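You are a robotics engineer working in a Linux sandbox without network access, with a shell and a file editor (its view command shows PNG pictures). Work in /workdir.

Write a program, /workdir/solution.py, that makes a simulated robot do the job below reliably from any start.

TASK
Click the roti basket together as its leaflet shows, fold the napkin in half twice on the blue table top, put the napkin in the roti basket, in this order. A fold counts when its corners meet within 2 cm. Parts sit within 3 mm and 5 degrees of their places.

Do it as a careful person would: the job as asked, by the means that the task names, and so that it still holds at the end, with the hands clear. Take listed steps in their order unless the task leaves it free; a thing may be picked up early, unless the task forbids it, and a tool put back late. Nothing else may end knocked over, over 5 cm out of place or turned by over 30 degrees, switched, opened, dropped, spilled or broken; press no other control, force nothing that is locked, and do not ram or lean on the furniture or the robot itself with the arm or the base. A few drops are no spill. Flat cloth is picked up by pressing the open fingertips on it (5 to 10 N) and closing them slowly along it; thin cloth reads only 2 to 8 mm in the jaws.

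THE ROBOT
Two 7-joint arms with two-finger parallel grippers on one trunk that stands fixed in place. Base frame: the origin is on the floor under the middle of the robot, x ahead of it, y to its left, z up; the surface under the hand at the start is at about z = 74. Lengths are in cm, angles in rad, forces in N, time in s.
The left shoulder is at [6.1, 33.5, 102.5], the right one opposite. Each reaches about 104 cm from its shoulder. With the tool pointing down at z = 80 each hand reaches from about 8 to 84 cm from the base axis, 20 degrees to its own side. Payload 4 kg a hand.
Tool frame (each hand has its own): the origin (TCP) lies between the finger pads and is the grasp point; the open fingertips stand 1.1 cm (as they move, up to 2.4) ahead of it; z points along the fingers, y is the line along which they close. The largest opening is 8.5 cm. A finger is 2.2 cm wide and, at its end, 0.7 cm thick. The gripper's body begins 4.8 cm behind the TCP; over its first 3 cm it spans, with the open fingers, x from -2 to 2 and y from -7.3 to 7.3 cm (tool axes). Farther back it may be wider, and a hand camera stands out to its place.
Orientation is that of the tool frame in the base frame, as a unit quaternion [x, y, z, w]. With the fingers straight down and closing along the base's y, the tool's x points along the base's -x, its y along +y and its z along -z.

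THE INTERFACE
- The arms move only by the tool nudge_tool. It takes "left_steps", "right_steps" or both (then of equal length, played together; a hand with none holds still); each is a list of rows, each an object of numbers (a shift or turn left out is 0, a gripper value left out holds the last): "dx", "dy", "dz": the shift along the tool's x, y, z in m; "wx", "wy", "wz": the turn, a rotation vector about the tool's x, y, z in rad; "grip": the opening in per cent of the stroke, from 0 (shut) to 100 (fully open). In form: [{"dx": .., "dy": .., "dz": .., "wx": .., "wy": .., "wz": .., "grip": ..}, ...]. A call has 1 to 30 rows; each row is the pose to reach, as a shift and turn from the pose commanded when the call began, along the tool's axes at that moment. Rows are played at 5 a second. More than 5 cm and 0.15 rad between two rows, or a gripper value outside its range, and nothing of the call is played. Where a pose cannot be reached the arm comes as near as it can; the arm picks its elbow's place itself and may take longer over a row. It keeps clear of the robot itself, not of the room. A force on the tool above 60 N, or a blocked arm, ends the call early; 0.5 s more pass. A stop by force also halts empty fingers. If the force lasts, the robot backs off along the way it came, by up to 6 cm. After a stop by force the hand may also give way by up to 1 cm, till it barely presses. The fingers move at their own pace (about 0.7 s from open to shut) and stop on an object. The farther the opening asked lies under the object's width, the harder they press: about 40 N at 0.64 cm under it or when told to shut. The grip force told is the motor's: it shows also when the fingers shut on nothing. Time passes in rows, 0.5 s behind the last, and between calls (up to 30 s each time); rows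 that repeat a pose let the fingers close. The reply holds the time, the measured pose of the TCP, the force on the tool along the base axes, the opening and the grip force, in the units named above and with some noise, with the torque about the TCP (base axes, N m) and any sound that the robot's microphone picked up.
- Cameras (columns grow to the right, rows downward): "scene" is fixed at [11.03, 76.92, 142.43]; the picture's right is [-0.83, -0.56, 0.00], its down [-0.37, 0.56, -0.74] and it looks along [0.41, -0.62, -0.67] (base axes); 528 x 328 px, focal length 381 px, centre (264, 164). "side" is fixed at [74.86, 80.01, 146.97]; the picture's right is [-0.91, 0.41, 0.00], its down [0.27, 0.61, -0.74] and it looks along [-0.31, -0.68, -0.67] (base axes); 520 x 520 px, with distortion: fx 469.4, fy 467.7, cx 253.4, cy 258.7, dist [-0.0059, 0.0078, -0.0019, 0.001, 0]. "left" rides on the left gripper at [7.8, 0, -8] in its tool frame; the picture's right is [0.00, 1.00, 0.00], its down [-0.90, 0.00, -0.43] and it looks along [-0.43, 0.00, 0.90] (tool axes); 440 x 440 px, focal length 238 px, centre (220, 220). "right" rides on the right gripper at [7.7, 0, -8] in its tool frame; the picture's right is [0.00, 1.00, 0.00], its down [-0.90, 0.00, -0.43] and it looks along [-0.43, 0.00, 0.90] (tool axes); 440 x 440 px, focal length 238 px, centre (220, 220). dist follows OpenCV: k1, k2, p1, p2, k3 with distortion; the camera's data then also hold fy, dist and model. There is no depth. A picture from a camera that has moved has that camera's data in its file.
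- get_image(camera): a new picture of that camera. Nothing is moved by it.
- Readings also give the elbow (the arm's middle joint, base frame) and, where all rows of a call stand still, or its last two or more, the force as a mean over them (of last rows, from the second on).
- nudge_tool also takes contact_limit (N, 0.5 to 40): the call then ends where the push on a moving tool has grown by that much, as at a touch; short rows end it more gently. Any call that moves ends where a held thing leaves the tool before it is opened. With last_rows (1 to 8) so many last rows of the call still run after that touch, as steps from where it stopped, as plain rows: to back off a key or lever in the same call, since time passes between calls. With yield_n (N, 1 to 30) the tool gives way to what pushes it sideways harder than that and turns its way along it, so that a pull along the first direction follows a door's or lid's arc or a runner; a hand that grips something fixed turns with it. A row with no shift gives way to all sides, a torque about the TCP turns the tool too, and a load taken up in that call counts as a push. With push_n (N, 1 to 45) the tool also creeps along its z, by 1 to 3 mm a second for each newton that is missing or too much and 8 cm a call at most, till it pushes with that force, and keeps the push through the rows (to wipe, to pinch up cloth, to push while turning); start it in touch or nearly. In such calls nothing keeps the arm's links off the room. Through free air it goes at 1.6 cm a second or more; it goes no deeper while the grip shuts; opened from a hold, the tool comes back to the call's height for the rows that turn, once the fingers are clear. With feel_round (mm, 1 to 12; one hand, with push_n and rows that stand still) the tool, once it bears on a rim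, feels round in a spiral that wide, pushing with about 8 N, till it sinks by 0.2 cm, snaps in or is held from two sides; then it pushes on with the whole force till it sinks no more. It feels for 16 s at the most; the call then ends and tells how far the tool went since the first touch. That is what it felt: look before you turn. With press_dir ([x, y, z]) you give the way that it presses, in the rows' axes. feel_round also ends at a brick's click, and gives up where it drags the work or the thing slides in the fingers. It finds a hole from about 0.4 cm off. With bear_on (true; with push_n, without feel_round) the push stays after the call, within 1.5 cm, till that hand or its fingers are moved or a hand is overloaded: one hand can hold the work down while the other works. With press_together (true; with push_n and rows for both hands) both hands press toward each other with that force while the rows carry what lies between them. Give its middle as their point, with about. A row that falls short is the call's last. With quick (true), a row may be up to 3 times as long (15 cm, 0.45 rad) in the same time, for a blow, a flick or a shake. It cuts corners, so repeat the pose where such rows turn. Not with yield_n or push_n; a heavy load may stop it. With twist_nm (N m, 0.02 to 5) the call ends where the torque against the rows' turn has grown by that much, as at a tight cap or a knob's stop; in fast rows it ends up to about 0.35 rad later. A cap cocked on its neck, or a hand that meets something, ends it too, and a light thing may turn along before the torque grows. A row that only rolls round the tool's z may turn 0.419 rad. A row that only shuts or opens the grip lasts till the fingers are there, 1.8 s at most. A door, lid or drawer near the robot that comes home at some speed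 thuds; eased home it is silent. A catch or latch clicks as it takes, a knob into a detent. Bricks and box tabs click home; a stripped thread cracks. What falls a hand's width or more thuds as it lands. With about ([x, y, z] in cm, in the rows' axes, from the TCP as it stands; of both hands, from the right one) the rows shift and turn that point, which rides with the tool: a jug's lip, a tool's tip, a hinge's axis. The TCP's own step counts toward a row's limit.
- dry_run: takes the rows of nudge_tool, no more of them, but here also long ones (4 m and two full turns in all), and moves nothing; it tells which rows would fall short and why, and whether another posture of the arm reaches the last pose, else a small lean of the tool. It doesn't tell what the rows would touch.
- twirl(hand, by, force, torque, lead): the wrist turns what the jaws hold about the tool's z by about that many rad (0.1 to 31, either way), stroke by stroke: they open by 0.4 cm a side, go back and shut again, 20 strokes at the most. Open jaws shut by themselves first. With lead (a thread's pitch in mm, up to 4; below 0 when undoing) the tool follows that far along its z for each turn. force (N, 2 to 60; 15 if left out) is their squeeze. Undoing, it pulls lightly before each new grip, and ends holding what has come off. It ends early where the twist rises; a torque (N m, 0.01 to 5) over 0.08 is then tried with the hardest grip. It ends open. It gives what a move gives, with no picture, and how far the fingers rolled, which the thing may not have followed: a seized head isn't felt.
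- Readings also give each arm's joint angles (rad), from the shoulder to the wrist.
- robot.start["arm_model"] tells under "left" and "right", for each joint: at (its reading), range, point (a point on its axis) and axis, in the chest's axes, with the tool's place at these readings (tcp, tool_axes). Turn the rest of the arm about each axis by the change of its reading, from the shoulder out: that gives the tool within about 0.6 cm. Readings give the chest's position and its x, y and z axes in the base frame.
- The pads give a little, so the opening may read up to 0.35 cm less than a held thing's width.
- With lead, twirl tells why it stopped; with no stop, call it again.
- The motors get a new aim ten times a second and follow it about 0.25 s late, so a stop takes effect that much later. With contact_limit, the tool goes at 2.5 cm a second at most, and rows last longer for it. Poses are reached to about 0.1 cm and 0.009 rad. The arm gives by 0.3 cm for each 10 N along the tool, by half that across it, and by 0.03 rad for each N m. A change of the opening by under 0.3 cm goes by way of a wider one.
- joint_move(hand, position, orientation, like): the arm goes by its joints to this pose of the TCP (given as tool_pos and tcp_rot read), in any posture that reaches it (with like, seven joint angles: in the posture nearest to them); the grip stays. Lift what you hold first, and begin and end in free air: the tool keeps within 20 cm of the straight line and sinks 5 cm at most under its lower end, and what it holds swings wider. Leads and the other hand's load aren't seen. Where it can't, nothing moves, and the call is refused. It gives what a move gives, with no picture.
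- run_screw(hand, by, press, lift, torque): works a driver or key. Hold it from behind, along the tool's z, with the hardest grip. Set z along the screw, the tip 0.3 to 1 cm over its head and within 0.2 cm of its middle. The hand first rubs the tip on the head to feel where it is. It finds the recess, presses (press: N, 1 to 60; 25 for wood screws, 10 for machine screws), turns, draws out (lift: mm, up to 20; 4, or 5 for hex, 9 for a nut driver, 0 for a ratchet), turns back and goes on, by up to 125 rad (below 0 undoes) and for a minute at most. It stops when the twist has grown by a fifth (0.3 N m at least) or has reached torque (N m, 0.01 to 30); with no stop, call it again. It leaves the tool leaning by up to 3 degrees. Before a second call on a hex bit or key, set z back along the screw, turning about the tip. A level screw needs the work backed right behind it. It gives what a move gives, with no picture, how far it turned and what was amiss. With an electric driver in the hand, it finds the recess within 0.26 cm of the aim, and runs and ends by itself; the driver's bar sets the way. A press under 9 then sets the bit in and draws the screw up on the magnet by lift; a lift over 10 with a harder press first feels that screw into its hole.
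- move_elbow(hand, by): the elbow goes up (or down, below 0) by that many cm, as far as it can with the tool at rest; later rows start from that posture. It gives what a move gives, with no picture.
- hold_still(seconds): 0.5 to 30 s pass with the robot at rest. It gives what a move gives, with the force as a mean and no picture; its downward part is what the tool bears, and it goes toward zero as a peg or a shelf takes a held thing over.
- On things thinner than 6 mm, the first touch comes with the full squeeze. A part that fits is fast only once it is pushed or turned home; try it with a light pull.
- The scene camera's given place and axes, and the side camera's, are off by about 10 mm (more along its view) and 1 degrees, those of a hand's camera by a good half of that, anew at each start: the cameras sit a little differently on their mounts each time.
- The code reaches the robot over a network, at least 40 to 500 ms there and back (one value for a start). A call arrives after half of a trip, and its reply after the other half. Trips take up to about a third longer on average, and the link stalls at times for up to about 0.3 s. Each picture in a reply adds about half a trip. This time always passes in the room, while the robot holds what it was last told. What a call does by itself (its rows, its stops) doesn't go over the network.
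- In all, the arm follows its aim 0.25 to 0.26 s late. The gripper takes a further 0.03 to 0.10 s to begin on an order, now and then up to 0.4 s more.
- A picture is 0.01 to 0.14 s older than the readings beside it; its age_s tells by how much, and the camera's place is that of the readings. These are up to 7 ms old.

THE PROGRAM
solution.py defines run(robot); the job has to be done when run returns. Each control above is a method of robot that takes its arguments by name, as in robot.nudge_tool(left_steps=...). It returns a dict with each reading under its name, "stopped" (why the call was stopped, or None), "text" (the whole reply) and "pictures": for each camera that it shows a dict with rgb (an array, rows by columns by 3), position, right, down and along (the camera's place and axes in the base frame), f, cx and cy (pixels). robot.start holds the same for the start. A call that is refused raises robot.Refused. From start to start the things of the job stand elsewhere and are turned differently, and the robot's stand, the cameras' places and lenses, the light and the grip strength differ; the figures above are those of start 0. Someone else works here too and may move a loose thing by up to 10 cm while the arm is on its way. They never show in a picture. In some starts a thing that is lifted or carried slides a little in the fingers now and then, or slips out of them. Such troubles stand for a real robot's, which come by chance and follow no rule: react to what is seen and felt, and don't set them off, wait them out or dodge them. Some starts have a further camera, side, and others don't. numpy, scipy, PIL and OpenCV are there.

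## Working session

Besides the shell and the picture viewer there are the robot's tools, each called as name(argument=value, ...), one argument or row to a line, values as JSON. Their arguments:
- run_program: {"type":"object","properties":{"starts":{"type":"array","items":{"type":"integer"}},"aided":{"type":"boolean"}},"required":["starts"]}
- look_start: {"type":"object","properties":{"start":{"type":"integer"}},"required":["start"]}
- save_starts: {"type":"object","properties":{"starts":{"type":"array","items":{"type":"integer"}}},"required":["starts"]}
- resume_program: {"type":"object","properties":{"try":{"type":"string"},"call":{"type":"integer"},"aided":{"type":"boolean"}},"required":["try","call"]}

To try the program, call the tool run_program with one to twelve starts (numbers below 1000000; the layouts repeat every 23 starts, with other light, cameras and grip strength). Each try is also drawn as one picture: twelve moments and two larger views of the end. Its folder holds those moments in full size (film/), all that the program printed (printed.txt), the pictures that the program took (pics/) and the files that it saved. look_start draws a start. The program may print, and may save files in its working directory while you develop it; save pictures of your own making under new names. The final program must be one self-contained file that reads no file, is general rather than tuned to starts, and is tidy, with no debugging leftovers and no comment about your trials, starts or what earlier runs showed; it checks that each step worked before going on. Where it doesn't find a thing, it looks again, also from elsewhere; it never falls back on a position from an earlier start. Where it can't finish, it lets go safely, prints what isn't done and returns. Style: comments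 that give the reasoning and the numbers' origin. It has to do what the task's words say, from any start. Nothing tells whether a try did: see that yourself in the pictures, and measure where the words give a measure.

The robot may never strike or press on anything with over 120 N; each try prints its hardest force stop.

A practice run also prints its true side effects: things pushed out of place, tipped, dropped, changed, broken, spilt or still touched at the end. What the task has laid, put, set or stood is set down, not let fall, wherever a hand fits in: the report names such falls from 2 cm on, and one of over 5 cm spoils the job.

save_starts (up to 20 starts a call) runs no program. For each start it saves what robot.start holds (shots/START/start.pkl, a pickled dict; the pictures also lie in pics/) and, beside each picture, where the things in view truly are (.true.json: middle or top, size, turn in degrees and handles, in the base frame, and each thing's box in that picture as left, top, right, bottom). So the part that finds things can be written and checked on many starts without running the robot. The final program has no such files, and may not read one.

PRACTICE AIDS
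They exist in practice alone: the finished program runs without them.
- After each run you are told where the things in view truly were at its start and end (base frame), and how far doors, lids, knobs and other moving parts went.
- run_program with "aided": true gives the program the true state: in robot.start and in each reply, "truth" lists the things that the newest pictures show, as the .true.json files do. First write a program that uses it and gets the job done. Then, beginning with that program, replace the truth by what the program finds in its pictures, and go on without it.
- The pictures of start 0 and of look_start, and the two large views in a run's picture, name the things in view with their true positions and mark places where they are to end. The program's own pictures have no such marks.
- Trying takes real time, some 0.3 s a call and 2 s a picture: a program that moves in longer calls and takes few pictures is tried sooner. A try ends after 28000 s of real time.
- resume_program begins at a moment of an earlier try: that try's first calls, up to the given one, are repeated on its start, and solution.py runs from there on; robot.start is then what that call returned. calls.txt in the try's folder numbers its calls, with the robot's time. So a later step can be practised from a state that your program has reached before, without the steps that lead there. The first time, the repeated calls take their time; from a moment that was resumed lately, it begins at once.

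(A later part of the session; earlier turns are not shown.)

```bash
cd /workdir; cat p3_scene.py p4_basket.py
```

```text
# --------------------------------------------------------------------- scene

# How far a thing that stands on the table may be off its presumed pose.
STANDING = np.array([1, 1, 0.05, 0.12, 0.12, 5])
CROSS = [(0, 0), (-1, 0), (1, 0), (0, -1), (0, 1)]

# Places to look from: hand, x from the table's near edge, y from the robot's
# middle, height, and the tool's heading and lean. A lean of 25 degrees points
# the camera straight down.
LOOKOUTS = [("right", 9, -28, 112, 0, 32), ("left", 9, 22, 112, 0, 32),
            ("right", -2, -36, 108, 0, 24), ("left", -2, 36, 108, 0, 24),
            ("right", 24, -38, 102, -10, 35), ("left", 18, 40, 102, 10, 32),
            ("right", 18, -12, 104, 10, 32), ("right", 10, -46, 102, -20, 28)]


def aligned(pose, like):
    """Basket and parts look the same after half a turn."""
    return pose @ flat(0, 0, 180, 0) if pose.R[:, 0] @ like.R[:, 0] < 0 else pose


def distance(a, b):
    return np.linalg.norm((a.p - b.p)[:2])


def overlap(shape, pose, other_shape, other_pose, margin=0.0):
    """The area that two things share on the table, the first one widened."""
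    def outline(shape, pose, margin):
        corners = shape.box[[0, 2, 6, 4]]
        return pose.point(corners + margin * np.sign(corners))[:, :2].astype(np.float32)

    return cv2.intersectConvexConvex(outline(shape, pose, margin),
                                     outline(other_shape, other_pose, 0))[0]


def gripper(opening):
    """Points on the fingers, and on the camera and the box opposite it."""
    backs, gap = np.arange(0, 11.0), opening / 2
    widths = np.interp(backs, (0, 3.7, 4.9, 8.6), (gap + 0.7, gap + 1.2, gap + 3.2, 6.6))
    sides = [spread((-1.2, 1.2), (-y, y), TIP - back) for back, y in zip(backs, widths)]
    housing = [spread((-5.9, 0, 5, 10.1), (-4.5, 0, 4.5), -back) for back in (7.5, 13)]
    return np.vstack(sides + housing)


class Scene:
    """Where the things are, as last seen."""

    def __init__(self, arms):
        self.arms = arms
        self.mount = dict.fromkeys(HANDS, small_pose(np.zeros(6)))
        self.near_edge = self.right_end = None
        self.loose = {shape: [] for shape in
                      (BASKET, GRID, TRIM, HANDLE, HOLDER, NAPKIN, LEAFLET)}
        self.seated = []    # (shape, pose in the basket's frame)

    @property
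    def basket(self):
        return self.loose[BASKET][0]

    def look(self, hand):
        picture = self.arms.robot.get_image(camera=hand)["pictures"][hand]
        return View(picture, self.mount[hand], self.arms.pose(hand), self.arms.opening(hand))

    def park(self, hand):
        """Clear of the other hand's work and of the room's wall, which is just
        past the table's right end. The wrist stays well ahead: with the upper
        arm upright, the shoulder can flip over."""
        rest = Pose([42, 54, 105], down(30))
        if hand == "right":
            rest = Pose([28, max(self.right_end + 17, -52), 107], down(0, -25))
        if np.linalg.norm(self.arms.pose(hand).p - rest.p) > 2:
            self.arms.travel(hand, rest, grip=STROKE)

    def clear_way_for(self, hand):
        self.park(HANDS[1 - HANDS.index(hand)])

    def look_down(self, hand, point, height):
        """A view from straight above the point, which shows well over the fingers."""
        axes = down(0, 8)
        self.clear_way_for(hand)
        self.arms.travel(hand, Pose(point + height * UP - axes @ CAMERA, axes), STROKE)
        return self.look(hand)

    def sightings(self, view, shape, middle, half):
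        """Poses of loose things of this shape in the view, with their scores."""
        found = []
        for score, pose in search(view, shape, middle, half, count=3) if shape.marks else ():
            support = 0.0
            if score >= shape.sure[0] and shape.bodies:
                pose, support = fit(view, shape, pose, STANDING)
            if (score >= shape.sure[0] and support >= shape.sure[1]
                    and self.on_table(view, shape, pose)):
                found.append((score + support, pose))
        return found

    def on_table(self, view, shape, pose):
        """What is in the basket or printed on the leaflet is no loose thing."""
        x, y, _ = pose.p
        front = 30 if shape is LEAFLET else 0   # the leaflet stands behind the work
        if not (front < x - self.near_edge < 68 and 0 < y - self.right_end < 125):
            return False
        sight = pose.p + np.outer(np.linspace(0, 1, 40), view.camera.p - pose.p)
        skip = [s for s in self.loose if s is shape or s not in (BASKET, LEAFLET)]
        return self.clearance(sight, skip) > 0

    def survey(self, wanted):
        """Looks from one place after another till it has found as many things
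        of each shape as `wanted` says."""
        found = {shape: [] for shape in wanted}
        for number, (hand, x, y, z, side, lean) in enumerate(LOOKOUTS):
            self.clear_way_for(hand)
            # Nearer than 44 cm the upper arm would lean back and could swing
            # into the wall; the hand then stays ahead and looks back.
            ahead = max(0, 44 - self.near_edge - x)
            place = [self.near_edge + x + ahead, max(y, self.right_end + 16), z]
            self.arms.travel(hand, Pose(place, down(side, lean - 1.2 * ahead)), STROKE)
            view = self.look(hand)
            middle = view.cast(view.centre - (0, 50), TABLE)
            for shape, count in wanted.items():
                found[shape] += self.sightings(view, shape, middle, 38)
                poses = []
                for _, pose in sorted(found[shape], key=lambda f: -f[0]):
                    if all(overlap(shape, pose, shape, other, 0.5) < 3 for other in poses):
                        poses.append(pose)
                found[shape] = [f for f in found[shape] if f[1] in poses]
                like = (self.loose[shape] + poses)[:1]
                if poses:
                    self.loose[shape] = [aligned(pose, *like) for pose in poses[:count]]
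            # A leaflet that the first looks miss is far from the work.
            missing = [shape.name for shape, count in wanted.items()
                       if len(found[shape]) < count and (shape is not LEAFLET or number < 1)]
            if not missing:
                return
        raise Trouble("not found: " + ", ".join(missing))

    def first_look(self):
        """Finds the table and the napkin, calibrates both hand cameras on the
        napkin, and then finds all other things."""
        for hand, y in zip(HANDS, (28, -28)):
            self.arms.unwind(hand, Pose([40, y, 112], down(0, 25)))
        self.near_edge, self.right_end = table_bounds([self.look(hand) for hand in HANDS])
        self.survey({NAPKIN: 1})
        for hand in HANDS:
            self.calibrate(hand)
        self.survey({LEAFLET: 1, BASKET: 1, NAPKIN: 1, HOLDER: 1, GRID: 2, TRIM: 2})
        self.loose[HANDLE] = [self.loose[HOLDER][0] @ flat(0, y, 0, HANDLE.rest - HOLDER.rest)
                              for y in (-3.5, 3.5)]

    def calibrate(self, hand):
        arms, own = self.arms, 1 if hand == "left" else -1
        self.clear_way_for(hand)
        for shift in (0, -4):
            middle, views = self.loose[NAPKIN][0].p, []
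            for side, lean, away in ((0, 15, 36), (-90, 25, 24), (-40, 0, 22),
                                     (20, -10, 22), (90, 0, 24)):
                axes = down(own * side, lean)
                back = axes @ (CAMERA + away * SIGHT)
                options = [Pose(middle - back + (shift - 3, own * y, 0), axes)
                           for y in range(4, 17, 3)]
                goal = min(options, key=lambda pose: max(arms.strain(hand, pose), 0.8))
                (arms.go if views else arms.travel)(hand, goal, grip=STROKE)
                views.append(self.look(hand))
            mount = fit_mount(views, middle)
            if mount:
                self.mount[hand] = mount
                return
            self.survey({NAPKIN: 1})
        raise Trouble(f"the {hand} hand's camera could not be calibrated")

    def confirm(self, view, shape, expected):
        """Checks a thing that has just been measured; what is left to correct is
        the error of one short move of the arm."""
        pose, support = fit(view, shape, expected, [0.05, 0.05, 0.02, 0.05, 0.05, 0.25], reaches=(4, 2))
        if support < 0.6 * shape.sure[1]:
            raise Mishap(f"a {shape.name} is not where it was")
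        return pose

    def refine(self, view, shape, expected, start=None):
        """Measures a loose thing where it is expected, and notes its pose. From
        near by, a few mm put its edges out of a fit's reach; so there are five."""
        start = start or expected
        start = flat(*start.p[:2], start.yaw, TABLE + shape.rest)
        pose, support = max((fit(view, shape, start @ flat(x, y, 0, 0), STANDING)
                             for x, y in 0.45 * np.array(CROSS)), key=lambda f: f[1])
        # A grid that is one row of holes off fits half, and so does a trim
        # that is shifted along itself.
        if support < (0.55 if shape in (GRID, TRIM) else shape.sure[1]):
            raise Mishap(f"a {shape.name} is not where it was")
        self.loose[shape] = [pose] + [p for p in self.loose[shape] if p is not expected]
        return pose

    def locate(self, view, shape, expected):
        """The same for a thing that somebody may have moved by up to 10 cm."""
        others = [pose for pose in self.loose[shape] if pose is not expected]
        found = [(score, pose) for score, pose in self.sightings(view, shape, expected.p, 11)
                 if all(distance(pose, other) > 3 for other in others)]
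        pose = max(found, key=lambda f: f[0], default=(0, expected))[1]
        return self.refine(view, shape, expected, aligned(pose, expected))

    def hide_seated(self, view):
        """Seated trims and handles cover edges of the basket."""
        for shape, seat in self.seated:
            if shape is not GRID:
                view.hide(shape.bodies, self.basket @ seat)
        return view

    def things(self):
        for shape, poses in self.loose.items():
            yield from ((shape, pose) for pose in poses)
        yield from ((shape, self.basket @ seat) for shape, seat in self.seated)

    def clearance(self, points, skip=()):
        """The least gap from the points to the room's wall and to the things,
        but for the shapes and poses in `skip`."""
        gap = points[:, 1].min() - self.right_end
        for shape, pose in self.things():
            if shape is NAPKIN or shape in skip or pose in skip:
                continue
            x, y, z = pose.local(points).T
            across = 0.81 * y + 0.59 * z if shape is LEAFLET else abs(y) - shape.half[1]
            gap = min(gap, np.max([abs(x) - shape.half[0], across, z - shape.top], 0).min())
        return gap


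# ------------------------------------------------------------------ assembly

# How a part is handled; lengths are measured in pictures and by touch.
# seats: its places in the basket's frame.
# tips: where the fingertips hold it, over its origin.
# width: what the opening then reads; gape: the opening on the way to it.
# entry: how far over its seat it first can touch the basket.
# carry: the height at which it passes over all that is on the table by then.
# pitches, rolls: leans of the tool along and across it that still hold it well.
Part = namedtuple("Part", "shape seats tips width gape entry carry pitches rolls")

# In the leaflet's order. A grid is held by its fin and only laid in; trims
# and handles snap in.
GRIDS = Part(GRID, [flat(x, 0, 90, 1.2) for x in (-5.05, 5.05)],
             0.2, 0.4, 2.4, 4.1, 81.8, (0, -12, 12), (0,))
TRIMS = Part(TRIM, [flat(0, y, 0, 5.0) for y in (-10.13, 10.13)],
             -1.05, 1.2, 2.4, 1.0, 82.0, (0, -10, 10, 20, 30), (0, -10, 10, -20, 20))
HANDLES = Part(HANDLE, [flat(x, 0, 90, 8.1) for x in (-10.9, 10.9)],
               -1.1, 1.0, 2.8, 1.4, 88.5, (0, -15, 15, -25, 25, -35, 35),
               (0, -15, 15, -25, 25, -35, 35))

# take, hold: the tool in the part's frame as it comes to it and as it holds it.
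# goal: the part's pose in the base frame; seat: None for a stop on the table.
Plan = namedtuple("Plan", "cost hand take hold goal seat")
AWKWARD = 2.0   # a plan that costs more is near the end of reach, or near a thing


def grasps(part):
    """The ways to hold a part, as (cost, take, hold)."""
    for side, pitch, roll in itertools.product((0, 180), part.pitches, part.rolls):
        # A camera that hangs low looks along the part and misses a slide.
        cost = (abs(pitch) + abs(roll)) / 40 + max(0, -pitch - 15) / 25
        rolled = turn([1, 0, 0], roll)
        if part is HANDLES:
            hold = Pose([0, 0, 0], rolled @ down(side, pitch)).backed(TIP + part.tips)
            yield cost, hold, hold
            continue
        # A leaning finger's corner is lower than the middle of its tip.
        hold = tips_at((part.tips + 1.1 * abs(np.sin(np.radians(pitch)))) * UP, down(side, pitch))
        # Rolled fingers tip a trim over its lower edge as they close.
        foot = flat(0, 0, 0, -part.shape.rest)
        take = foot @ Pose([0, 0, 0], rolled) @ foot.inverse() @ hold
        yield cost, take if roll else hold, hold


class Assembly:
    """Puts the basket together."""

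    def __init__(self, scene):
        self.scene, self.arms = scene, scene.arms

    # Planning

    def effort(self, hand, poses, points=None, skip=()):
        """The cost of having the hand at these poses; `points` on the tool
        have to be clear of the things at the first."""
        strain = max(self.arms.strain(hand, pose) for pose in poses)
        across = poses[0].p[1] * (1 if hand == "right" else -1)
        cost = strain ** 2 + 20 * max(0, strain - 0.85) + max(0, across - 15) / 50
        if points is not None and cost < 6 * AWKWARD:
            cost += 5 * max(0, 0.7 - self.scene.clearance(poses[0].point(points), skip))
        return cost

    def swing(self, hand, hold, start, goal, step=3.5):
        """Tool poses that carry a thing level from start to goal. Of the two
        ways round it takes the one that is easier on the wrist."""
        short, ways = wrap(goal.yaw - start.yaw), []
        for angle in (short, short - np.copysign(360, short)):
            count = int(max(distance(start, goal) / step, abs(angle) / (2 * step))) + 1
            poses = [Pose(start.p + f * (goal.p - start.p), turn(UP, f * angle) @ start.R) @ hold
                     for f in np.arange(1, count + 1) / count]
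            ways.append((self.effort(hand, poses) + abs(angle) / 600, poses))
        return min(ways, key=lambda way: way[0])

    def lift(self, part, pose):
        """The shifts that take a part up from the table. A grid that may have
        the napkin's edge on it is drawn out from under it first."""
        napkin, out = self.scene.loose[NAPKIN][0], np.zeros(3)
< truncated lines 304-358 >
...ertools.product(first, (0, 180)):
                goal = spot @ flat(0, 0, flip, 0)
                more = self.effort(plan.hand, [goal @ plan.hold], gripper(part.gape), (pose,))
                more += self.swing(plan.hand, plan.hold, pose, goal, 12)[0] / 2
                plans.append(plan._replace(cost=plan.cost + cost + more, goal=goal))
        return min(plans, key=lambda plan: plan.cost, default=None)

    def choose(self, part, seats):
        """The next part and its plan. The one nearest to the basket goes first,
        as it is most in the way, to a seat that leaves the other a good one."""
        poses = sorted(self.scene.loose[part.shape], key=lambda p: distance(p, self.scene.basket))
        table = []
        for pose in poses:
            takes = self.takes(part, pose, rolled=False)
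            table.append([self.extend(part, pose, takes, seat) for seat in seats])
        order = min(itertools.permutations(range(len(seats))), key=lambda order: sum(
            min(row[k].cost, np.inf if part is HANDLES else 4 * AWKWARD)
            for row, k in zip(table, order)))
        plan = table[0][order[0]]
        if plan.cost > AWKWARD and part is not HANDLES:
            stop = self.stopover(part, poses[0], seats)
            if stop and stop.cost + 0.5 < plan.cost:
                plan = stop
        return poses[0], plan

    # Handling

    def approach(self, hand, shape, pose, take, gape):
        """Brings the open fingers round a thing, looking twice on the way.
        Returns its pose, or None if it has been moved and needs a new plan."""
        arms, scene = self.arms, self.scene
        scene.clear_way_for(hand)
        arms.travel(hand, (pose @ take).backed(8), STROKE)
        for find, leeway, backs in ((scene.locate, 3, (4, 2.2)), (scene.refine, 0.6, (1.8,))):
            seen = find(scene.hide_seated(scene.look(hand)), shape, pose)
            if distance(seen, pose) > leeway or abs(wrap(seen.yaw - pose.yaw)) > 5 * leeway:
                return None
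            pose = seen
            if not arms.move(hand, *((pose @ take).backed(back) for back in backs),
                             step=1, grip=gape, contact_limit=6):
                break
        else:
            arms.move(hand, pose @ take, step=0.3, contact_limit=3)
        if np.linalg.norm(arms.pose(hand).p - (pose @ take).p) > 0.6:
            raise Mishap(f"the fingers were stopped short of a {shape.name}")
        return pose

    def close_on(self, hand, shape, width):
        self.arms.grip([hand], 0)
        if abs(self.arms.opening(hand) - width) > 0.22:
            raise Mishap(f"the fingers missed a {shape.name}")

    def pick(self, part, pose, plan):
        """Closes the fingers on the part. Returns its pose in the camera's frame."""
        arms, scene, hand = self.arms, self.scene, plan.hand
        if plan.take is not plan.hold:
            # The lower of two rolled fingers meets the table first, and it
            # rises as they close.
            arms.grip([hand], part.width + 0.5)
            arms.move(hand, pose @ plan.take, step=0.2, contact_limit=2)
        if arms.reply["stopped"]:
            arms.go(hand, arms.pose(hand).shifted(0.1 * UP))
        self.close_on(hand, part.shape, part.width)
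        scene.loose[part.shape].pop(0)
        view = scene.look(hand)
        seen = view.tool @ plan.hold.inverse()
        if plan.take is plan.hold:
            tilt = 2.0 if part is HANDLES else 0.1   # it has play in its holder
            seen = fit(view, part.shape, pose, [0.3, 0.3, 0.03, tilt, 0.1, 3])[0]
        return view.camera.inverse() @ seen

    def carry(self, part, plan, start, goal):
        """Lifts the held part and takes it over the things to above the goal."""
        arms, hand = self.arms, plan.hand
        *first, last = self.lift(part, start)
        tool = arms.pose(hand)
        arms.go(hand, *map(tool.shifted, first), step=0.5)
        # It turns only where it has room in front of the leaflet.
        x, y, z = start.p + last
        start = flat(min(x, self.scene.near_edge + 33), y, start.yaw, z)
        way = self.swing(hand, plan.hold, start, Pose(at_height(goal.p, z), goal.R))[1]
        if not arms.move(hand, tool.shifted(last), start @ plan.hold, *way, step=3.5):
            if arms.reply["stopped"]:
                arms.fail(hand)
            arms.travel(hand, way[-1])

    def set_down(self, part, plan):
        """From above the plan's goal on the table."""
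        arms, hand, tool = self.arms, plan.hand, plan.goal @ plan.hold
        arms.go(hand, tool.shifted(1.8 * UP), step=2)
        arms.move(hand, tool.shifted(0.05 * UP), step=0.2, contact_limit=2)
        self.scene.loose[part.shape].append(plan.goal)
        self.let_go(hand, part.gape)

    def let_go(self, hand, gape):
        self.arms.grip([hand], gape)
        self.arms.go(hand, self.arms.pose(hand).backed(4.5), step=1.5)

    def aside(self, part, goal, hold):
        """From a seat to where the camera sees the held part against the plain
        table, 3 cm outside the wall. A grid's holes show against anything; it
        comes down nearer to the middle, where only its ends are near a wall."""
        rise = (part.entry + 0.7) * UP
        out = unit(at_height(goal.p - self.scene.basket.p, 0))
        if part is GRIDS:
            return rise - 0.5 * out
        if part is TRIMS:
            # This brings the next wall into view, which tells the place along the trim.
            rise += 3 * heading((goal @ hold).yaw)
        camera = (goal @ hold).point(CAMERA) + rise
        sights = goal.p + rise - camera - np.outer((0, part.shape.rest), UP)
        behind = camera + sights * (TABLE - camera[2]) / sights[:, 2:]
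        return rise + out * np.clip(3 - min((behind - goal.p) @ out), 0, 8)

    def measure_held(self, view, part, guesses, margin):
        """The part's pose in the camera's frame. It may have slid along the pads,
        but that is believed only if the support is then better by `margin`."""
        axes, fits = view.tool.R, []
        roll = 2.0 if part is HANDLES else 0.3   # a round bar rolls in the pads
        for held in guesses:
            pose, support = fit(view, part.shape, view.camera @ held,
                                [0.05, 0.03, 0.05, roll, 0.5, 0.3], axes, (4, 2))
            fits.append((support + margin, pose))
        for x, z in np.multiply(CROSS, (0.7, 0.6)):
            start = (view.camera @ guesses[-1]).shifted(axes @ [x, 0, z])
            fits.append(fit(view, part.shape, start, [0.5, 0.03, 0.5, 2 * roll, 5, 0.5], axes)[::-1])
        return view.camera.inverse() @ max(fits, key=lambda f: f[0])[1]

    def aim(self, view, part, held, seat, find):
        """The tool's pose that seats the held part. Part and basket are taken
        in the same picture, so errors of the arm and the camera drop out."""
        scene, pose = self.scene, view.camera @ held
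        scene.hide_seated(view).hide(part.shape.bodies, pose)
        goal = aligned(find(view, BASKET, scene.basket) @ seat, pose)
        return goal @ pose.inverse() @ view.tool

    def insert(self, part, plan, held):
        """From above the seat; measures anew after each try that is blocked."""
        arms, scene, hand = self.arms, self.scene, plan.hand
        guesses = [held]
        for attempt in range(8):
            goal = aligned(scene.basket @ plan.seat, plan.goal)
            aside = self.aside(part, goal, plan.hold)
            arms.go(hand, (goal @ plan.hold).shifted(aside), step=2)
            view = scene.look(hand)
            held = self.measure_held(view, part, guesses, 0.04 if attempt % 2 else 0.15)
            guesses = [guesses[0], held]
            try:
                tool = self.aim(view, part, held, plan.seat, scene.refine)
                over = aside if part is GRIDS else (part.entry + 0.6) * UP
                arms.go(hand, tool.shifted(over), step=2)
                # A trim or handle now hides the wall that it is to go on.
                find = scene.refine if part is GRIDS else scene.confirm
                tool = self.aim(scene.look(hand), part, held, plan.seat, find)
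            except Mishap:
                if arms.reply["stopped"]:
                    raise
                arms.go(hand, view.tool.shifted(3 * UP), view.tool.shifted(3 * UP).backed(15))
                self.aim(scene.look(hand), part, held, plan.seat, scene.locate)
                continue
            out = unit(at_height(goal.p - scene.basket.p, 0))
            if self.seat(hand, part, tool, over, out, attempt):
                scene.seated.append((part.shape, plan.seat))
                return self.let_go(hand, part.gape)
            back = at_height(over, 0.3)
            arms.go(hand, arms.pose(hand).shifted(back), tool.shifted(over), step=0.4)
        raise Trouble(f"a {part.shape.name} does not go into its place")

    def seat(self, hand, part, tool, over, out, attempt):
        """Lowers the part by touch. Returns whether it is home."""
        arms, snaps = self.arms, self.arms.snaps

        def short():
            if "left the tool" in (arms.reply["stopped"] or ""):
                arms.fail(hand)
            return arms.pose(hand).p[2] - tool.p[2]

        def lower(*shifts, limit=3):
            arms.move(hand, *map(tool.shifted, shifts), step=0.17, contact_limit=limit)
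            return short()

        if part is GRIDS:
            # Between the wall and the rib in the middle it has only 0.3 cm of
            # play, so it is laid against the wall first; the basket may slide.
            if lower(over - 0.2 * UP, at_height(over, 1.0)) > 1.3:
                return False
            arms.go(hand, tool.shifted(0.8 * UP + 0.45 * out), step=0.25)
            return lower(0.7 * UP + 0.28 * out, -0.1 * UP + 0.28 * out) < 0.2
        if lower(over - 0.2 * UP, -0.1 * UP) > 0.4 and arms.snaps == snaps:
            # It stands on an edge. A plain push would twist it out of the pads.
            arms.nudge(**{hand + "_steps": [{}] * 4}, push_n=10, feel_round=min(3 + attempt, 5),
                       press_dir=(-UP @ tool.R).tolist())
        if short() < 0.4 and arms.snaps == snaps:
            # It snaps at under 10 N, for which the arm gives 0.3 cm.
            lower(arms.pose(hand).p - tool.p - 0.6 * UP, limit=14)
        if arms.snaps == snaps:
            arms.nudge(**{hand + "_steps": [{}]})   # a late snap is told with the next call
        return arms.snaps > snaps

    def install(self, part):
        """Brings both parts of a kind to their seats."""
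        scene = self.scene
        for _ in range(12):
            taken = [seat for _, seat in scene.seated]
            seats = [seat for seat in part.seats if seat not in taken]
            if not seats:
                return
            pose, plan = self.choose(part, seats)
            if plan.cost > 2.5 * AWKWARD and overlap(part.shape, pose, BASKET, scene.basket, 4):
                self.move_basket(self.spot_with_room())
                continue
            if plan.cost > 6 * AWKWARD:
                raise Trouble(f"a {part.shape.name} is out of reach")
            try:
                pose = self.approach(plan.hand, part.shape, pose, plan.take, part.gape)
                if pose is None:
                    continue
                held = self.pick(part, pose, plan)
                if plan.seat:
                    aside = self.aside(part, plan.goal, plan.hold)
                    self.carry(part, plan, pose, plan.goal.shifted(aside))
                    self.insert(part, plan, held)
                else:
                    self.carry(part, plan, pose, plan.goal)
                    self.set_down(part, plan)
            except Mishap as mishap:
                print(f"{mishap}; looking again")
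                self.let_go(plan.hand, part.gape)
                scene.survey({BASKET: 1, part.shape: len(seats)})
        raise Trouble(f"the {part.shape.name}s could not be put in")

    def spot_with_room(self):
        """A place near the basket's that leaves room for fingers all round it."""
        scene = self.scene

        def crowding(spot):
            x, y, _ = spot.point(BASKET.box).min(0)
            cost = 50 * (max(0, scene.near_edge + 1 - x) + max(0, scene.right_end + 4 - y))
            for shape, pose in scene.things():
                if pose in scene.loose[shape] and shape is not BASKET:
                    cost += 20 * overlap(shape, pose, BASKET, spot, 1)
                    cost += overlap(shape, pose, BASKET, spot, 5) * (shape is not NAPKIN)
            return cost + distance(spot, scene.basket)

        return min((scene.basket.shifted(cm * heading(way))
                    for cm in (4, 7) for way in range(0, 360, 30)), key=crowding)

    def move_basket(self, goal):
        """The right hand takes the basket by the middle of a wall with sockets,
        0.5 cm over the grids, and carries it just clear of the table."""
        arms, scene, hand = self.arms, self.scene, "right"
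        for _ in range(5):
            options = []
            for wall, side, lean, flip in itertools.product(
                    (-10.1, 10.1), (90, -90), (0, 12, -12), (0, 180)):
                hold = tips_at([wall, 0, 1.7 + abs(lean) / 50], down(side, lean))
                end = goal @ flat(0, 0, flip, 0)
                cost = self.effort(hand, [scene.basket @ hold], gripper(3.2), (BASKET, GRID, TRIM))
                cost += self.swing(hand, hold, scene.basket, end, 12)[0] + abs(lean) / 20
                options.append((cost + (flip > 0) * 9 * (goal.R == scene.basket.R).all(), hold, end))
            _, hold, end = min(options, key=lambda option: option[0])
            try:
                start = self.approach(hand, BASKET, scene.basket, hold, 3.2)
                if start is None:
                    continue
                self.close_on(hand, BASKET, 0.3)
                # It turns 3 cm farther from the napkin, which its corners would sweep.
                berth = 3 * (abs(wrap(end.yaw - start.yaw)) > 15)
                wide = end.shifted([0, -berth, 1.4])
                away = start.shifted([0, min(0, wide.p[1] - start.p[1]) * (berth > 0), 1.4])
                arms.go(hand, start.shifted(1.4 * UP) @ hold, step=0.4)
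                arms.go(hand, away @ hold, *self.swing(hand, hold, away, wide, 2)[1],
                        end.shifted(1.4 * UP) @ hold, step=2)
                arms.move(hand, end @ hold, step=0.3, contact_limit=6)
                scene.loose[BASKET] = [end]
                self.let_go(hand, 3.2)
                arms.go(hand, (end @ hold).backed(9), grip=STROKE)
                if distance(scene.locate(scene.hide_seated(scene.look(hand)), BASKET, end), end) < 2:
                    return
            except Mishap as mishap:
                print(f"{mishap}; looking again")
                self.let_go(hand, 3.2)
                scene.survey({BASKET: 1})
        raise Trouble("the basket could not be moved")
```

```bash
cd /workdir; cat p2_vision.py
```

```text
# ------------------------------------------------------------------ pictures

def small_pose(numbers):
    """A shift in cm and a rotation vector in degrees."""
    axes = Rotation.from_rotvec(np.radians(numbers[3:])).as_matrix()
    return Pose(numbers[:3], axes)


def ramp(value, low, high):
    return np.clip((value - low) / (high - low), 0, 1)


def read(image, pixels):
    """The image's values at a table of pixels; 0 outside of it."""
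    table = np.clip(pixels, -9, 9999).astype(np.float32).reshape(-1, *pixels.shape[-2:])
    if not table.size:
        return np.zeros(pixels.shape[:-1])
    values = cv2.remap(image, table[..., 0], table[..., 1], cv2.INTER_LINEAR)
    return values.reshape(pixels.shape[:-1] + image.shape[2:])


def lattice(middle, half, cell):
    """Points of a level square about `middle`; rows run along x."""
    steps = np.arange(-round(half / cell), round(half / cell) + 1) * cell
    return middle + np.stack(np.broadcast_arrays(steps[:, None], steps, 0.0), -1)


def peak_offset(before, peak, after):
    return 0.5 * (before - after) / np.minimum(before - 2 * peak + after, -1e-9)


def largest_patch(mask):
    _, labels, stats, _ = cv2.connectedComponentsWithStats(mask.astype(np.uint8))
    if len(stats) < 2:
        return mask
    return labels == 1 + stats[1:, cv2.CC_STAT_AREA].argmax()


def colours(rgb):
    """Maps from 0 to 1 of the colours of the job's things. Ratios of channels
    do not change with the light's strength. Once the table top is balanced to
    a fixed blue, (R-G)/(R+G) is 0.53 on the basket and 0.2 at most elsewhere;
    (B-R)/(B+R) is 0.24 on the table, -0.11 on cream parts, -0.33 on wood."""
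    rgb = cv2.GaussianBlur(rgb, (0, 0), 0.6) + 2
    table = rgb[(rgb[..., 2] > 1.3 * rgb[..., 0]) & (rgb[..., 1] > 50)]
    if len(table) > 0.03 * rgb[..., 0].size:
        rgb *= [0.755, 1, 1.235] / np.median(table / table[:, 1:2], axis=0)
    r, g, b = cv2.split(rgb)
    blue = ramp((b - r) / (b + r), 0.03, 0.15) * ramp(g, 25, 40)
    red = ramp((r - g) / (r + g), 0.27, 0.43)
    tan = ramp((r - b) / (r + b), 0.18, 0.28) * (1 - red)
    pale = ramp(1 - blue - red - tan, 0, 1) * ramp(g, 60, 95)
    # Warm light turns a cream part nearly tan, and its shaded side is dim.
    cream = (1 - blue - red) * (1 - 0.7 * ramp((r - b) / (r + b), 0.24, 0.32)) * ramp(g, 30, 50)
    relief = np.tanh(8 * (g / cv2.GaussianBlur(g, (0, 0), 6) - 1))
    return dict(blue=blue, red=red, tan=tan, cream=cream, pale=pale, relief=relief)


def fingers(opening):
    """Corners of the palm, the pads and the linkages in the tool's frame."""
    gap, tip = opening / 2, tip_ahead(opening)
    # Back from the tip, inner side, outer side, half width; from pictures.
    pad = [(0, gap, gap + 0.7, 1.1), (3.7, gap, gap + 1.1, 1.2)]
    linkage = [(3.7, gap + 0.3, gap + 1.2, 1.3), (4.9, gap + 0.4, gap + 3.2, 1.5),
               (8.6, 0.9, 6.6, 1.6)]
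    palm = block((-2, 2), (-3, 3), (-7, -5.3))
    return [palm] + [np.array([(x, sign * y, tip - back) for back, *sides, half in body
                               for x in (-half, half) for y in sides])
                     for sign in (1, -1) for body in (pad, linkage)]


class View:
    """A hand camera's picture. `mount` sets the camera's told place right."""

    def __init__(self, picture, mount, tool, opening):
        self.rgb = picture["rgb"].astype(np.float32)
        self.focal = picture["f"]
        # The told centre counts from the picture's corner, OpenCV from the
        # middle of the first pixel.
        self.centre = np.array([picture["cx"], picture["cy"]]) - 0.5
        axes = np.column_stack([picture[k] for k in ("right", "down", "along")])
        self.told = Pose(picture["position"], Rotation.from_matrix(axes).as_matrix())
        self.camera = self.told @ mount
        self.tool = tool
        self.clear = np.ones(self.rgb.shape[:2], np.float32)
        self.hide(fingers(opening), tool)
        self.colour = {name: seen * self.clear
                       for name, seen in colours(self.rgb).items()}

    def project(self, points):
        local = self.camera.local(points)
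        depth = np.maximum(local[..., 2:], 1e-3)
        return local[..., :2] / depth * self.focal + self.centre

    def cast(self, pixels, z):
        """Where the rays through the pixels meet the level z."""
        slope = (pixels - self.centre) / self.focal
        rays = np.insert(slope, 2, 1.0, axis=-1) @ self.camera.R.T
        return self.camera.p + rays * ((z - self.camera.p[2]) / rays[..., 2:])

    def sample(self, image, points):
        return read(image, self.project(points))

    def hull(self, points):
        """The corners, in order, of a convex body's picture: their numbers and
        pixels. A body that reaches behind the camera has none."""
        if self.camera.local(points)[:, 2].min() < 1:
            return np.zeros(0, int), np.zeros((0, 2))
        pixels = self.project(points)
        order = cv2.convexHull(pixels.astype(np.float32), returnPoints=False)[:, 0]
        return order, pixels[order]

    def hide(self, bodies, pose):
        """Marks the picture of a thing as no use for what lies behind it."""
        for body in bodies:
            corners = self.hull(pose.point(body))[1].round().astype(np.int32)
            if len(corners):
                cv2.fillConvexPoly(self.clear, corners, 0)
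                cv2.polylines(self.clear, [corners], True, 0, 3)


# -------------------------------------------------------------------- shapes

class Shape:
    """How a thing looks, in its own frame; sizes are measured in pictures.

    rest: height of the origin when the thing stands on the table.
    size: half its length, half its width, and its top over the origin.
    sure: the least score and support (see search and fit) of a true sight.
    marks: (colour, weight, points on one level), to find it by.
    bodies: corners of its convex pieces, to measure it by. They have `colour`.
    backdrop: further pieces, whose own edges are no use.
    yaws: the turns that it may have."""

    def __init__(self, name, rest, size, sure, marks, bodies=(), colour=None,
                 backdrop=(), yaws=range(0, 180, 3)):
        self.name, self.rest, self.sure, self.marks = name, rest, sure, marks
        self.yaws = yaws
        self.half, self.top = size[:2], size[2]
        self.bodies, self.colour, self.backdrop = bodies, colour, backdrop
        self.box = block((-size[0], size[0]), (-size[1], size[1]), (-rest, self.top))


def spread(xs, ys, z=0.0):
    return np.array([(x, y, z) for x in xs for y in ys], float)


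def frame(half_x, half_y, z, step=0.7):
    """Points round a rectangle."""
    points = []
    for way in (0, 90, 180, 270):
        depth, half = (half_y, half_x) if way % 180 else (half_x, half_y)
        count = round(2 * half / step)
        for along in half * ((2 * np.arange(count) + 1) / count - 1):
            points.append(depth * heading(way) + along * heading(way + 90) + z * UP)
    return np.array(points)


def block(xs, ys, zs, bevel=0.0):
    """Corners of a box between these bounds, its edges bevelled."""
    corners = np.array(list(itertools.product(xs, ys, zs)), float)
    inward = bevel * np.sign(corners.mean(0) - corners)
    return np.vstack([corners + inward * way for way in 1 - np.eye(3)]) if bevel else corners


def ring(middle, radius, axes=np.eye(3)):
    return Pose(middle, axes).point([radius * heading(a) for a in range(0, 360, 15)])


def post(x, y, radius, zs):
    return np.vstack([ring([x, y, z], radius) for z in zs])


def basket_shape():
    """Origin under the floor's middle, x to a wall with sockets."""
    sockets = spread((-10.9, 10.9), (-3.2, 3.2), 4.5)
    rings = np.vstack([sockets + 0.5 * heading(a) for a in range(0, 360, 60)])
    marks = [("red", 1.3, spread((-10.1, 10.1), np.arange(-10, 10.1, 0.5), 4.5)),
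             ("red", 0.3, rings), ("red", -0.3, rings[:, [1, 0, 2]]),
             ("red", -0.6, frame(10.9, 10.9, 4.5)), ("red", -0.6, frame(10.9, 10.9, 0))]
    bodies = [post(x, y, 0.8, (2.8, 4.5)) for x, y, _ in sockets]
    bodies += [post(x, y, 0.3, (0, 4.48)) for x, y, _ in spread((-10.1, 10.1), (-10.1, 10.1))]
    # The walls come in pieces, as some of them may be behind the camera.
    pieces = [(flat(0, 0, way, 0), (y - 2.2, y + 2.2))
              for way in range(0, 360, 90) for y in range(-8, 9, 4)]
    bodies += [side.point(block((10, 10.31), ys, (0, 4.5), 0.09)) for side, ys in pieces]
    floor = [side.point(block((9.3, 10.2), ys, (0, 0.1))) for side, ys in pieces]
    return Shape("basket", 0.0, (11.7, 10.4, 4.5), (0.55, 0.4), marks, bodies, "red", floor)


def grid_shape():
    """Origin on the plate's top, x along it. It has 15 by 7 holes, a fin on
    top, and a rail under each outer row of holes."""
    along, across = np.arange(-7, 8) * 1.262, np.arange(-3, 4) * 1.274
    holes = spread(along, across[1:-1])
    holes = holes[(abs(holes[:, 0]) > 3) | (holes[:, 1] != 0)]
    crossings = spread(along[1:] - 0.63, across[1:] - 0.64)
    marks = [("relief", 0.35, crossings), ("relief", -0.35, holes),
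             ("pale", 0.3, frame(9.5, 4.5, 0)), ("pale", -0.3, frame(10.4, 5.4, 0))]
    xs, ys = (np.r_[-end, np.add.outer(middles, (-0.33, 0.33)).ravel(), end]
              for end, middles in ((9.77, along), (4.78, across)))
    bodies = [block(bar, ys[[0, -1]], (0, 0)) for bar in xs.reshape(-1, 2)]
    bodies += [block(xs[[0, -1]], bar, (0, 0)) for bar in ys.reshape(-1, 2)]
    bodies.append(block((-2.2, 2.2), (-0.2, 0.2), (0, 0.9)))
    rails = [block((-9.5, 9.5), (y - 0.3, y + 0.3), (-0.8, 0)) for y in (-3.85, 3.85)]
    return Shape("grid", 0.8, (9.8, 4.8, 0.9), (0.6, 0.2), marks, bodies, "pale", rails)


def trim_shape():
    """Origin on the top, x along it. It is a channel, open below."""
    along, across = np.arange(-8.2, 8.3, 0.2), (-0.3, 0, 0.3)
    top, beside = spread(along, across, -0.3), spread(along, (-1.5, 1.5), -0.3)
    marks = [("pale", 0.6, top), ("tan", -0.5, top), ("blue", 0.4, beside),
             ("red", 0.4, beside), ("pale", -0.3, beside),
             ("pale", -0.2, spread((-9.2, -8.9, 8.9, 9.2), across, -0.3))]
    bodies = [block((-8.5, 8.5), (-0.6, 0.6), (-0.6, 0.02), 0.08)]
    bodies += [block((-8.5, 8.5), (0.2 * lip, 0.59 * lip), (-1.3, -0.3)) for lip in (-1, 1)]
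    return Shape("trim", 1.3, (8.5, 0.6, 0), (0.75, 0.7), marks, bodies, "cream")


def handle_shape():
    """Origin on the bar's axis, x along it; it rests in its holder. Each leg
    ends in a collar and a peg."""
    centre = np.array([1.8, 0, -1.42])
    bend = [turn([0, 1, 0], a) for a in range(90, 181, 15)]
    rings = [ring([0, 0, 0], 0.51, bend[0]), ring([3.22, 0, -3.4], 0.51)]
    rings[1:1] = [ring(centre - 1.42 * axes[:, 0], 0.51, axes) for axes in bend]
    half = [np.vstack(pair) for pair in zip(rings, rings[1:])]
    half += [post(3.22, 0, 0.7, (-3.34, -3.57)),
             np.vstack([post(3.22, 0, 0.42, (-3.5, -4.68)), ring([3.22, 0, -4.97], 0.1)])]
    bodies = half + [body * [-1, 1, 1] for body in half]
    return Shape("handle", 5.25, (3.9, 0.7, 0.5), (0, 0.4), [], bodies, "cream")


def holder_shape():
    """The wooden block that the handles stand in; origin on its top, x along
    their bars."""
    marks = [("tan", 0.75, spread(np.arange(-3.8, 3.9, 0.4), (-5.6, -1.5, 0, 1.5, 5.6))),
             ("blue", 0.35, frame(5.2, 6.9, 0)), ("tan", -0.75, frame(5.2, 6.9, 0)),
             ("blue", -0.35, frame(3.9, 5.6, 0))]
    return Shape("holder", 0.8, (4.3, 6.0, 0), (0.7, 0), marks)


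def napkin_shape():
    inside = spread(*[np.arange(-13.5, 14, 0.75)] * 2)
    marks = [("tan", 0.7, inside), ("pale", 0.3, inside), ("blue", -0.6, frame(14, 14, 0)),
             ("blue", 0.6, frame(16, 16, 0)), ("tan", -0.6, frame(16, 16, 0))]
    return Shape("napkin", 0.1, (15.2, 15.2, 0), (0.5, 0), marks)


def leaflet_shape():
    """The board that faces the robot and leans back by 36 degrees; origin in
    the middle of its foot, x along the foot, and the board toward -y. In front
    of it is the table or the napkin."""
    along = np.arange(-20.5, 21, 0.5)
    foot, front = spread(along, [-0.5], 0.7), spread(along, (0.7, 1.4, 2.1))
    marks = [("pale", 0.5, foot), ("tan", -0.7, foot),
             ("blue", 0.4, front), ("tan", 0.7, front), ("pale", -0.1, front)]
    for z in (1, 4):
        board = spread(along, [-0.73 * z], z)
        marks += [("blue", -0.3, board), ("tan", -0.3, board),
                  ("pale", -0.15, spread((-22.5, -21.7, 21.7, 22.5), [-0.73 * z], z))]
    return Shape("leaflet", 0.0, (21, 0, 26.5), (0.5, 0), marks, yaws=range(63, 120, 3))


BASKET, GRID, TRIM, HANDLE = basket_shape(), grid_shape(), trim_shape(), handle_shape()
HOLDER, NAPKIN, LEAFLET = holder_shape(), napkin_shape(), leaflet_shape()


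# ------------------------------------------------------------------- finding

def search(view, shape, middle, half, count=1):
    """The poses on the table within `half` of `middle` where the shape's marks
    fit best, each with its score, which is about 1 for a clear sight."""
    cell = 0.2 if max(shape.half) < 11 else 0.3
    size = int(max(np.hypot(*points.T[:2]).max() for *_, points in shape.marks) / cell) + 2
    half = round(half / cell) * cell
    maps = [view.sample(view.colour[colour], lattice(
        at_height(middle, TABLE + shape.rest + points[0, 2]), half + size * cell, cell))
        for colour, _, points in shape.marks]
    best, yaws = -9.0, 0.0
    for yaw in shape.yaws:
        score = 0
        for seen, (_, weight, points) in zip(maps, shape.marks):
            cells = np.round((points @ turn(UP, yaw).T)[:, :2] / cell).astype(int)
            kernel = np.zeros((2 * size + 1,) * 2, np.float32)
            np.add.at(kernel, tuple(cells.T + size), weight / len(points))
            score = score + cv2.matchTemplate(seen, kernel, cv2.TM_CCORR)
        best, yaws = np.maximum(score, best), np.where(score > best, yaw, yaws)
    places, found = lattice(middle, half, cell), []
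    for _ in range(count):
        at = np.unravel_index(best.argmax(), best.shape)
        pose = flat(*places[at][:2], yaws[at], TABLE + shape.rest)
        found.append((best[at], pose))
        taken = np.multiply(shape.half, (1.6, 1)) + 1.5
        best[(abs(pose.local(places)[..., :2]) < taken).all(-1)] = -9
    return found


def silhouette(view, shape, pose):
    """Points on the thing's outline, one in three pixels: in its own frame, in
    the picture, and the picture's direction out of the thing at each."""
    solid, sides = np.zeros_like(view.clear), [np.zeros((0, 10))]
    for number, body in enumerate([*shape.bodies, *shape.backdrop]):
        order, corners = view.hull(pose.point(body))
        if len(order):
            cv2.fillConvexPoly(solid, np.round(16 * corners).astype(np.int32), 1, shift=4)
        if number < len(shape.bodies):
            start = np.hstack([body[order], corners])
            sides.append(np.hstack([start, np.roll(start, -1, 0) - start]))
    sides = np.vstack(sides)
    lengths = np.linalg.norm(sides[:, 8:], axis=1)
    ends = np.cumsum(lengths)
    way = np.arange(1.5, lengths.sum(), 3)
    side = np.searchsorted(ends, way)
    points = sides[side, :3] + sides[side, 5:8] * (1 - (ends[side] - way) / lengths[side])[:, None]
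    pixels = view.project(pose.point(points))
    out = sides[side, :7:-1] * [1, -1] / lengths[side, None]
    keep = (read(solid, pixels + 2 * out) < 0.3) & (read(view.clear, pixels) > 0.99)
    view.ids = (side[keep], (1 - (ends[side] - way) / lengths[side])[keep], sides)  #DEV
    return points[keep], pixels[keep], out[keep]


def find_edges(view, colour, pixels, out, reach):
    """How far out from each pixel the colour ends, and how clearly. The colour
    tells which step in the picture is the edge; the step's steepest place,
    which blur does not shift, tells where it is."""
    offsets = np.arange(-reach - 2.5, reach + 2.6, 0.5)
    lines = pixels[:, None] + offsets[:, None] * out[:, None]
    rgb, own = read(view.rgb, lines), read(view.colour[colour], lines)
    slope = np.linalg.norm(rgb[:, 2:] - rgb[:, :-2], axis=-1)
    before, here, after = slope[:, 3:-5], slope[:, 4:-4], slope[:, 5:-3]
    clearly = (own[:, :-10] - own[:, 10:]) * read(view.clear, lines)[:, 10:]
    clearly *= ramp(here, 4, 16) * (here >= before) * (here >= after)
    offsets = offsets[5:-5]
    column = (clearly * np.sqrt(here) * (1 - 0.4 * (offsets / reach) ** 2)).argmax(1)
    at = np.arange(len(pixels)), column
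    fine = np.clip(peak_offset(before[at], here[at], after[at]), -1, 1)
    return offsets[column] + 0.5 * fine, ramp(clearly[at], 0.2, 0.7)


def fit(view, shape, pose, freedom, axes=None, reaches=(8, 4, 2)):
    """Moves the pose till the shape's outline lies on the picture's edges.
    `freedom` is how far it may be off along and about `axes`, or its own.
    Returns it with its support: the share of the outline that met an edge."""
    pivot = Pose(pose.p, pose.R if axes is None else axes)
    inner = pivot.inverse() @ pose

    def moved(numbers):
        return pivot @ small_pose(numbers[:6] * freedom) @ inner

    def gaps(numbers):
        # Blur and light swell or shrink the whole outline by about 0.25 pixels.
        return np.sum(view.project(moved(numbers).point(points)) * out, 1) + 0.25 * numbers[6] - goal

    def misses(numbers):
        # Stray edges count little. All edges together weigh as much as 40
        # good to 0.3 pixels, since neighbours share their errors.
        soft = np.arcsinh(gaps(numbers) / (0.2 * reach)) * 0.2 * reach
        return np.r_[soft / 0.3 * np.sqrt(40 * weight / (weight.sum() + 20)), numbers]

    numbers = np.zeros(7)
    for reach in reaches:
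        points, pixels, out = silhouette(view, shape, moved(numbers))
        if len(points) < 10:
            return pose, 0.0
        offset, weight = find_edges(view, shape.colour, pixels, out, reach)
        goal = np.sum(pixels * out, 1) + offset
        numbers = least_squares(misses, numbers, max_nfev=12).x
    # The few points on a thin thing's ends count as much as its long sides.
    met = weight * (abs(gaps(numbers)) < 1.2)
    quarter = np.round(np.arctan2(*out.T) / (np.pi / 2)) % 4
    view.last = (pixels, out, offset, weight, gaps(numbers), points)  #DEV
    return moved(numbers), np.mean([met[quarter == q].mean() for q in set(quarter)])


def table_bounds(views):
    """The blue top's near edge (x) and right end (y)."""
    points = lattice(np.array([65, 0, TABLE]), 90, 0.5)
    blue = np.max([view.sample(view.colour["blue"], points) for view in views], 0)
    top = points[largest_patch(blue > 0.7)]
    if len(top) < 2000:
        raise Trouble("the blue table top is not in sight")
    return np.percentile(top[:, :2], 0.2, axis=0)


# --------------------------------------------------------------- calibration

def match_checks(views, pairs, middle, slack):
    """Pixels that show the same spot of the napkin in two views, as rows of
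    (view, view, pixel, pixel); sought within `slack` mm of each other."""
    cell, half = 0.1, 14
    points = lattice(middle, 15, cell)
    maps, usable = [], []
    for view in views:
        checks = np.log(view.sample(view.rgb, points)[..., 2] + 10)
        maps.append(cv2.GaussianBlur(checks, (0, 0), 1) - cv2.GaussianBlur(checks, (0, 0), 6))
        cloth = view.sample(view.colour["tan"] + view.colour["pale"], points) > 0.5
        usable.append(cv2.erode(cloth.astype(np.uint8), np.ones((2 * half + 13,) * 2),
                                borderValue=0))
    rim = half + slack
    spots = np.arange(rim, len(points) - rim, 20)
    rows = []
    for (i, j), a, b in itertools.product(pairs, spots, spots):
        if not (usable[i][a, b] and usable[j][a, b]):
            continue
        likeness = cv2.matchTemplate(
            maps[j][a - rim:a + rim + 1, b - rim:b + rim + 1],
            maps[i][a - half:a + half + 1, b - half:b + half + 1], cv2.TM_CCOEFF_NORMED)
        u, w = np.unravel_index(likeness.argmax(), likeness.shape)
        if likeness[u, w] > 0.8 and 0 < min(u, w) and max(u, w) < 2 * slack:
            shift = np.array([u - slack + peak_offset(*likeness[u - 1:u + 2, w]),
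                              w - slack + peak_offset(*likeness[u, w - 1:w + 2]), 0])
            rows.append((i, j, *views[i].project(points[a, b]),
                         *views[j].project(points[a, b] + cell * shift)))
    return np.array(rows).reshape(-1, 6)


def fit_mount(views, middle):
    """The camera's error on its mount, as the one that makes all views of the
    flat, checked napkin agree; None if they don't. The checks repeat every
    3 cm, so views from like sides come first, and several depths are tried."""
    def misses(numbers):
        ends = np.zeros((2, len(rows), 3))
        for k, view in enumerate(views):
            view.camera = view.told @ small_pose(numbers)
            for end in (0, 1):
                own = rows[:, end] == k
                ends[end, own] = view.cast(rows[own, 2 + 2 * end:4 + 2 * end], middle[2])
        return np.r_[(ends[0] - ends[1])[:, :2].ravel(), 0.03 * numbers]

    pairs = list(itertools.combinations(range(len(views)), 2))
    alike = [(i, j) for i, j in pairs if views[i].told.R[:, 0] @ views[j].told.R[:, 0] > 0.3]
    for depth in (0, -1.2, 1.2):
        numbers, rows = np.array([0, 0, depth, 0, 0, 0.0]), np.zeros((0, 6))
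        for some, slack in ((alike, 14), (pairs, 12), (pairs, 6), (pairs, 3)):
            misses(numbers)
            rows = match_checks(views, some, middle, slack)
            numbers = least_squares(misses, numbers, loss="cauchy",
                                    f_scale=0.3 if slack > 10 else 0.03).x
        if np.sum(abs(misses(numbers)) < 0.04) > max(1.3 * len(rows), 700):
            return small_pose(numbers)
    return None
```

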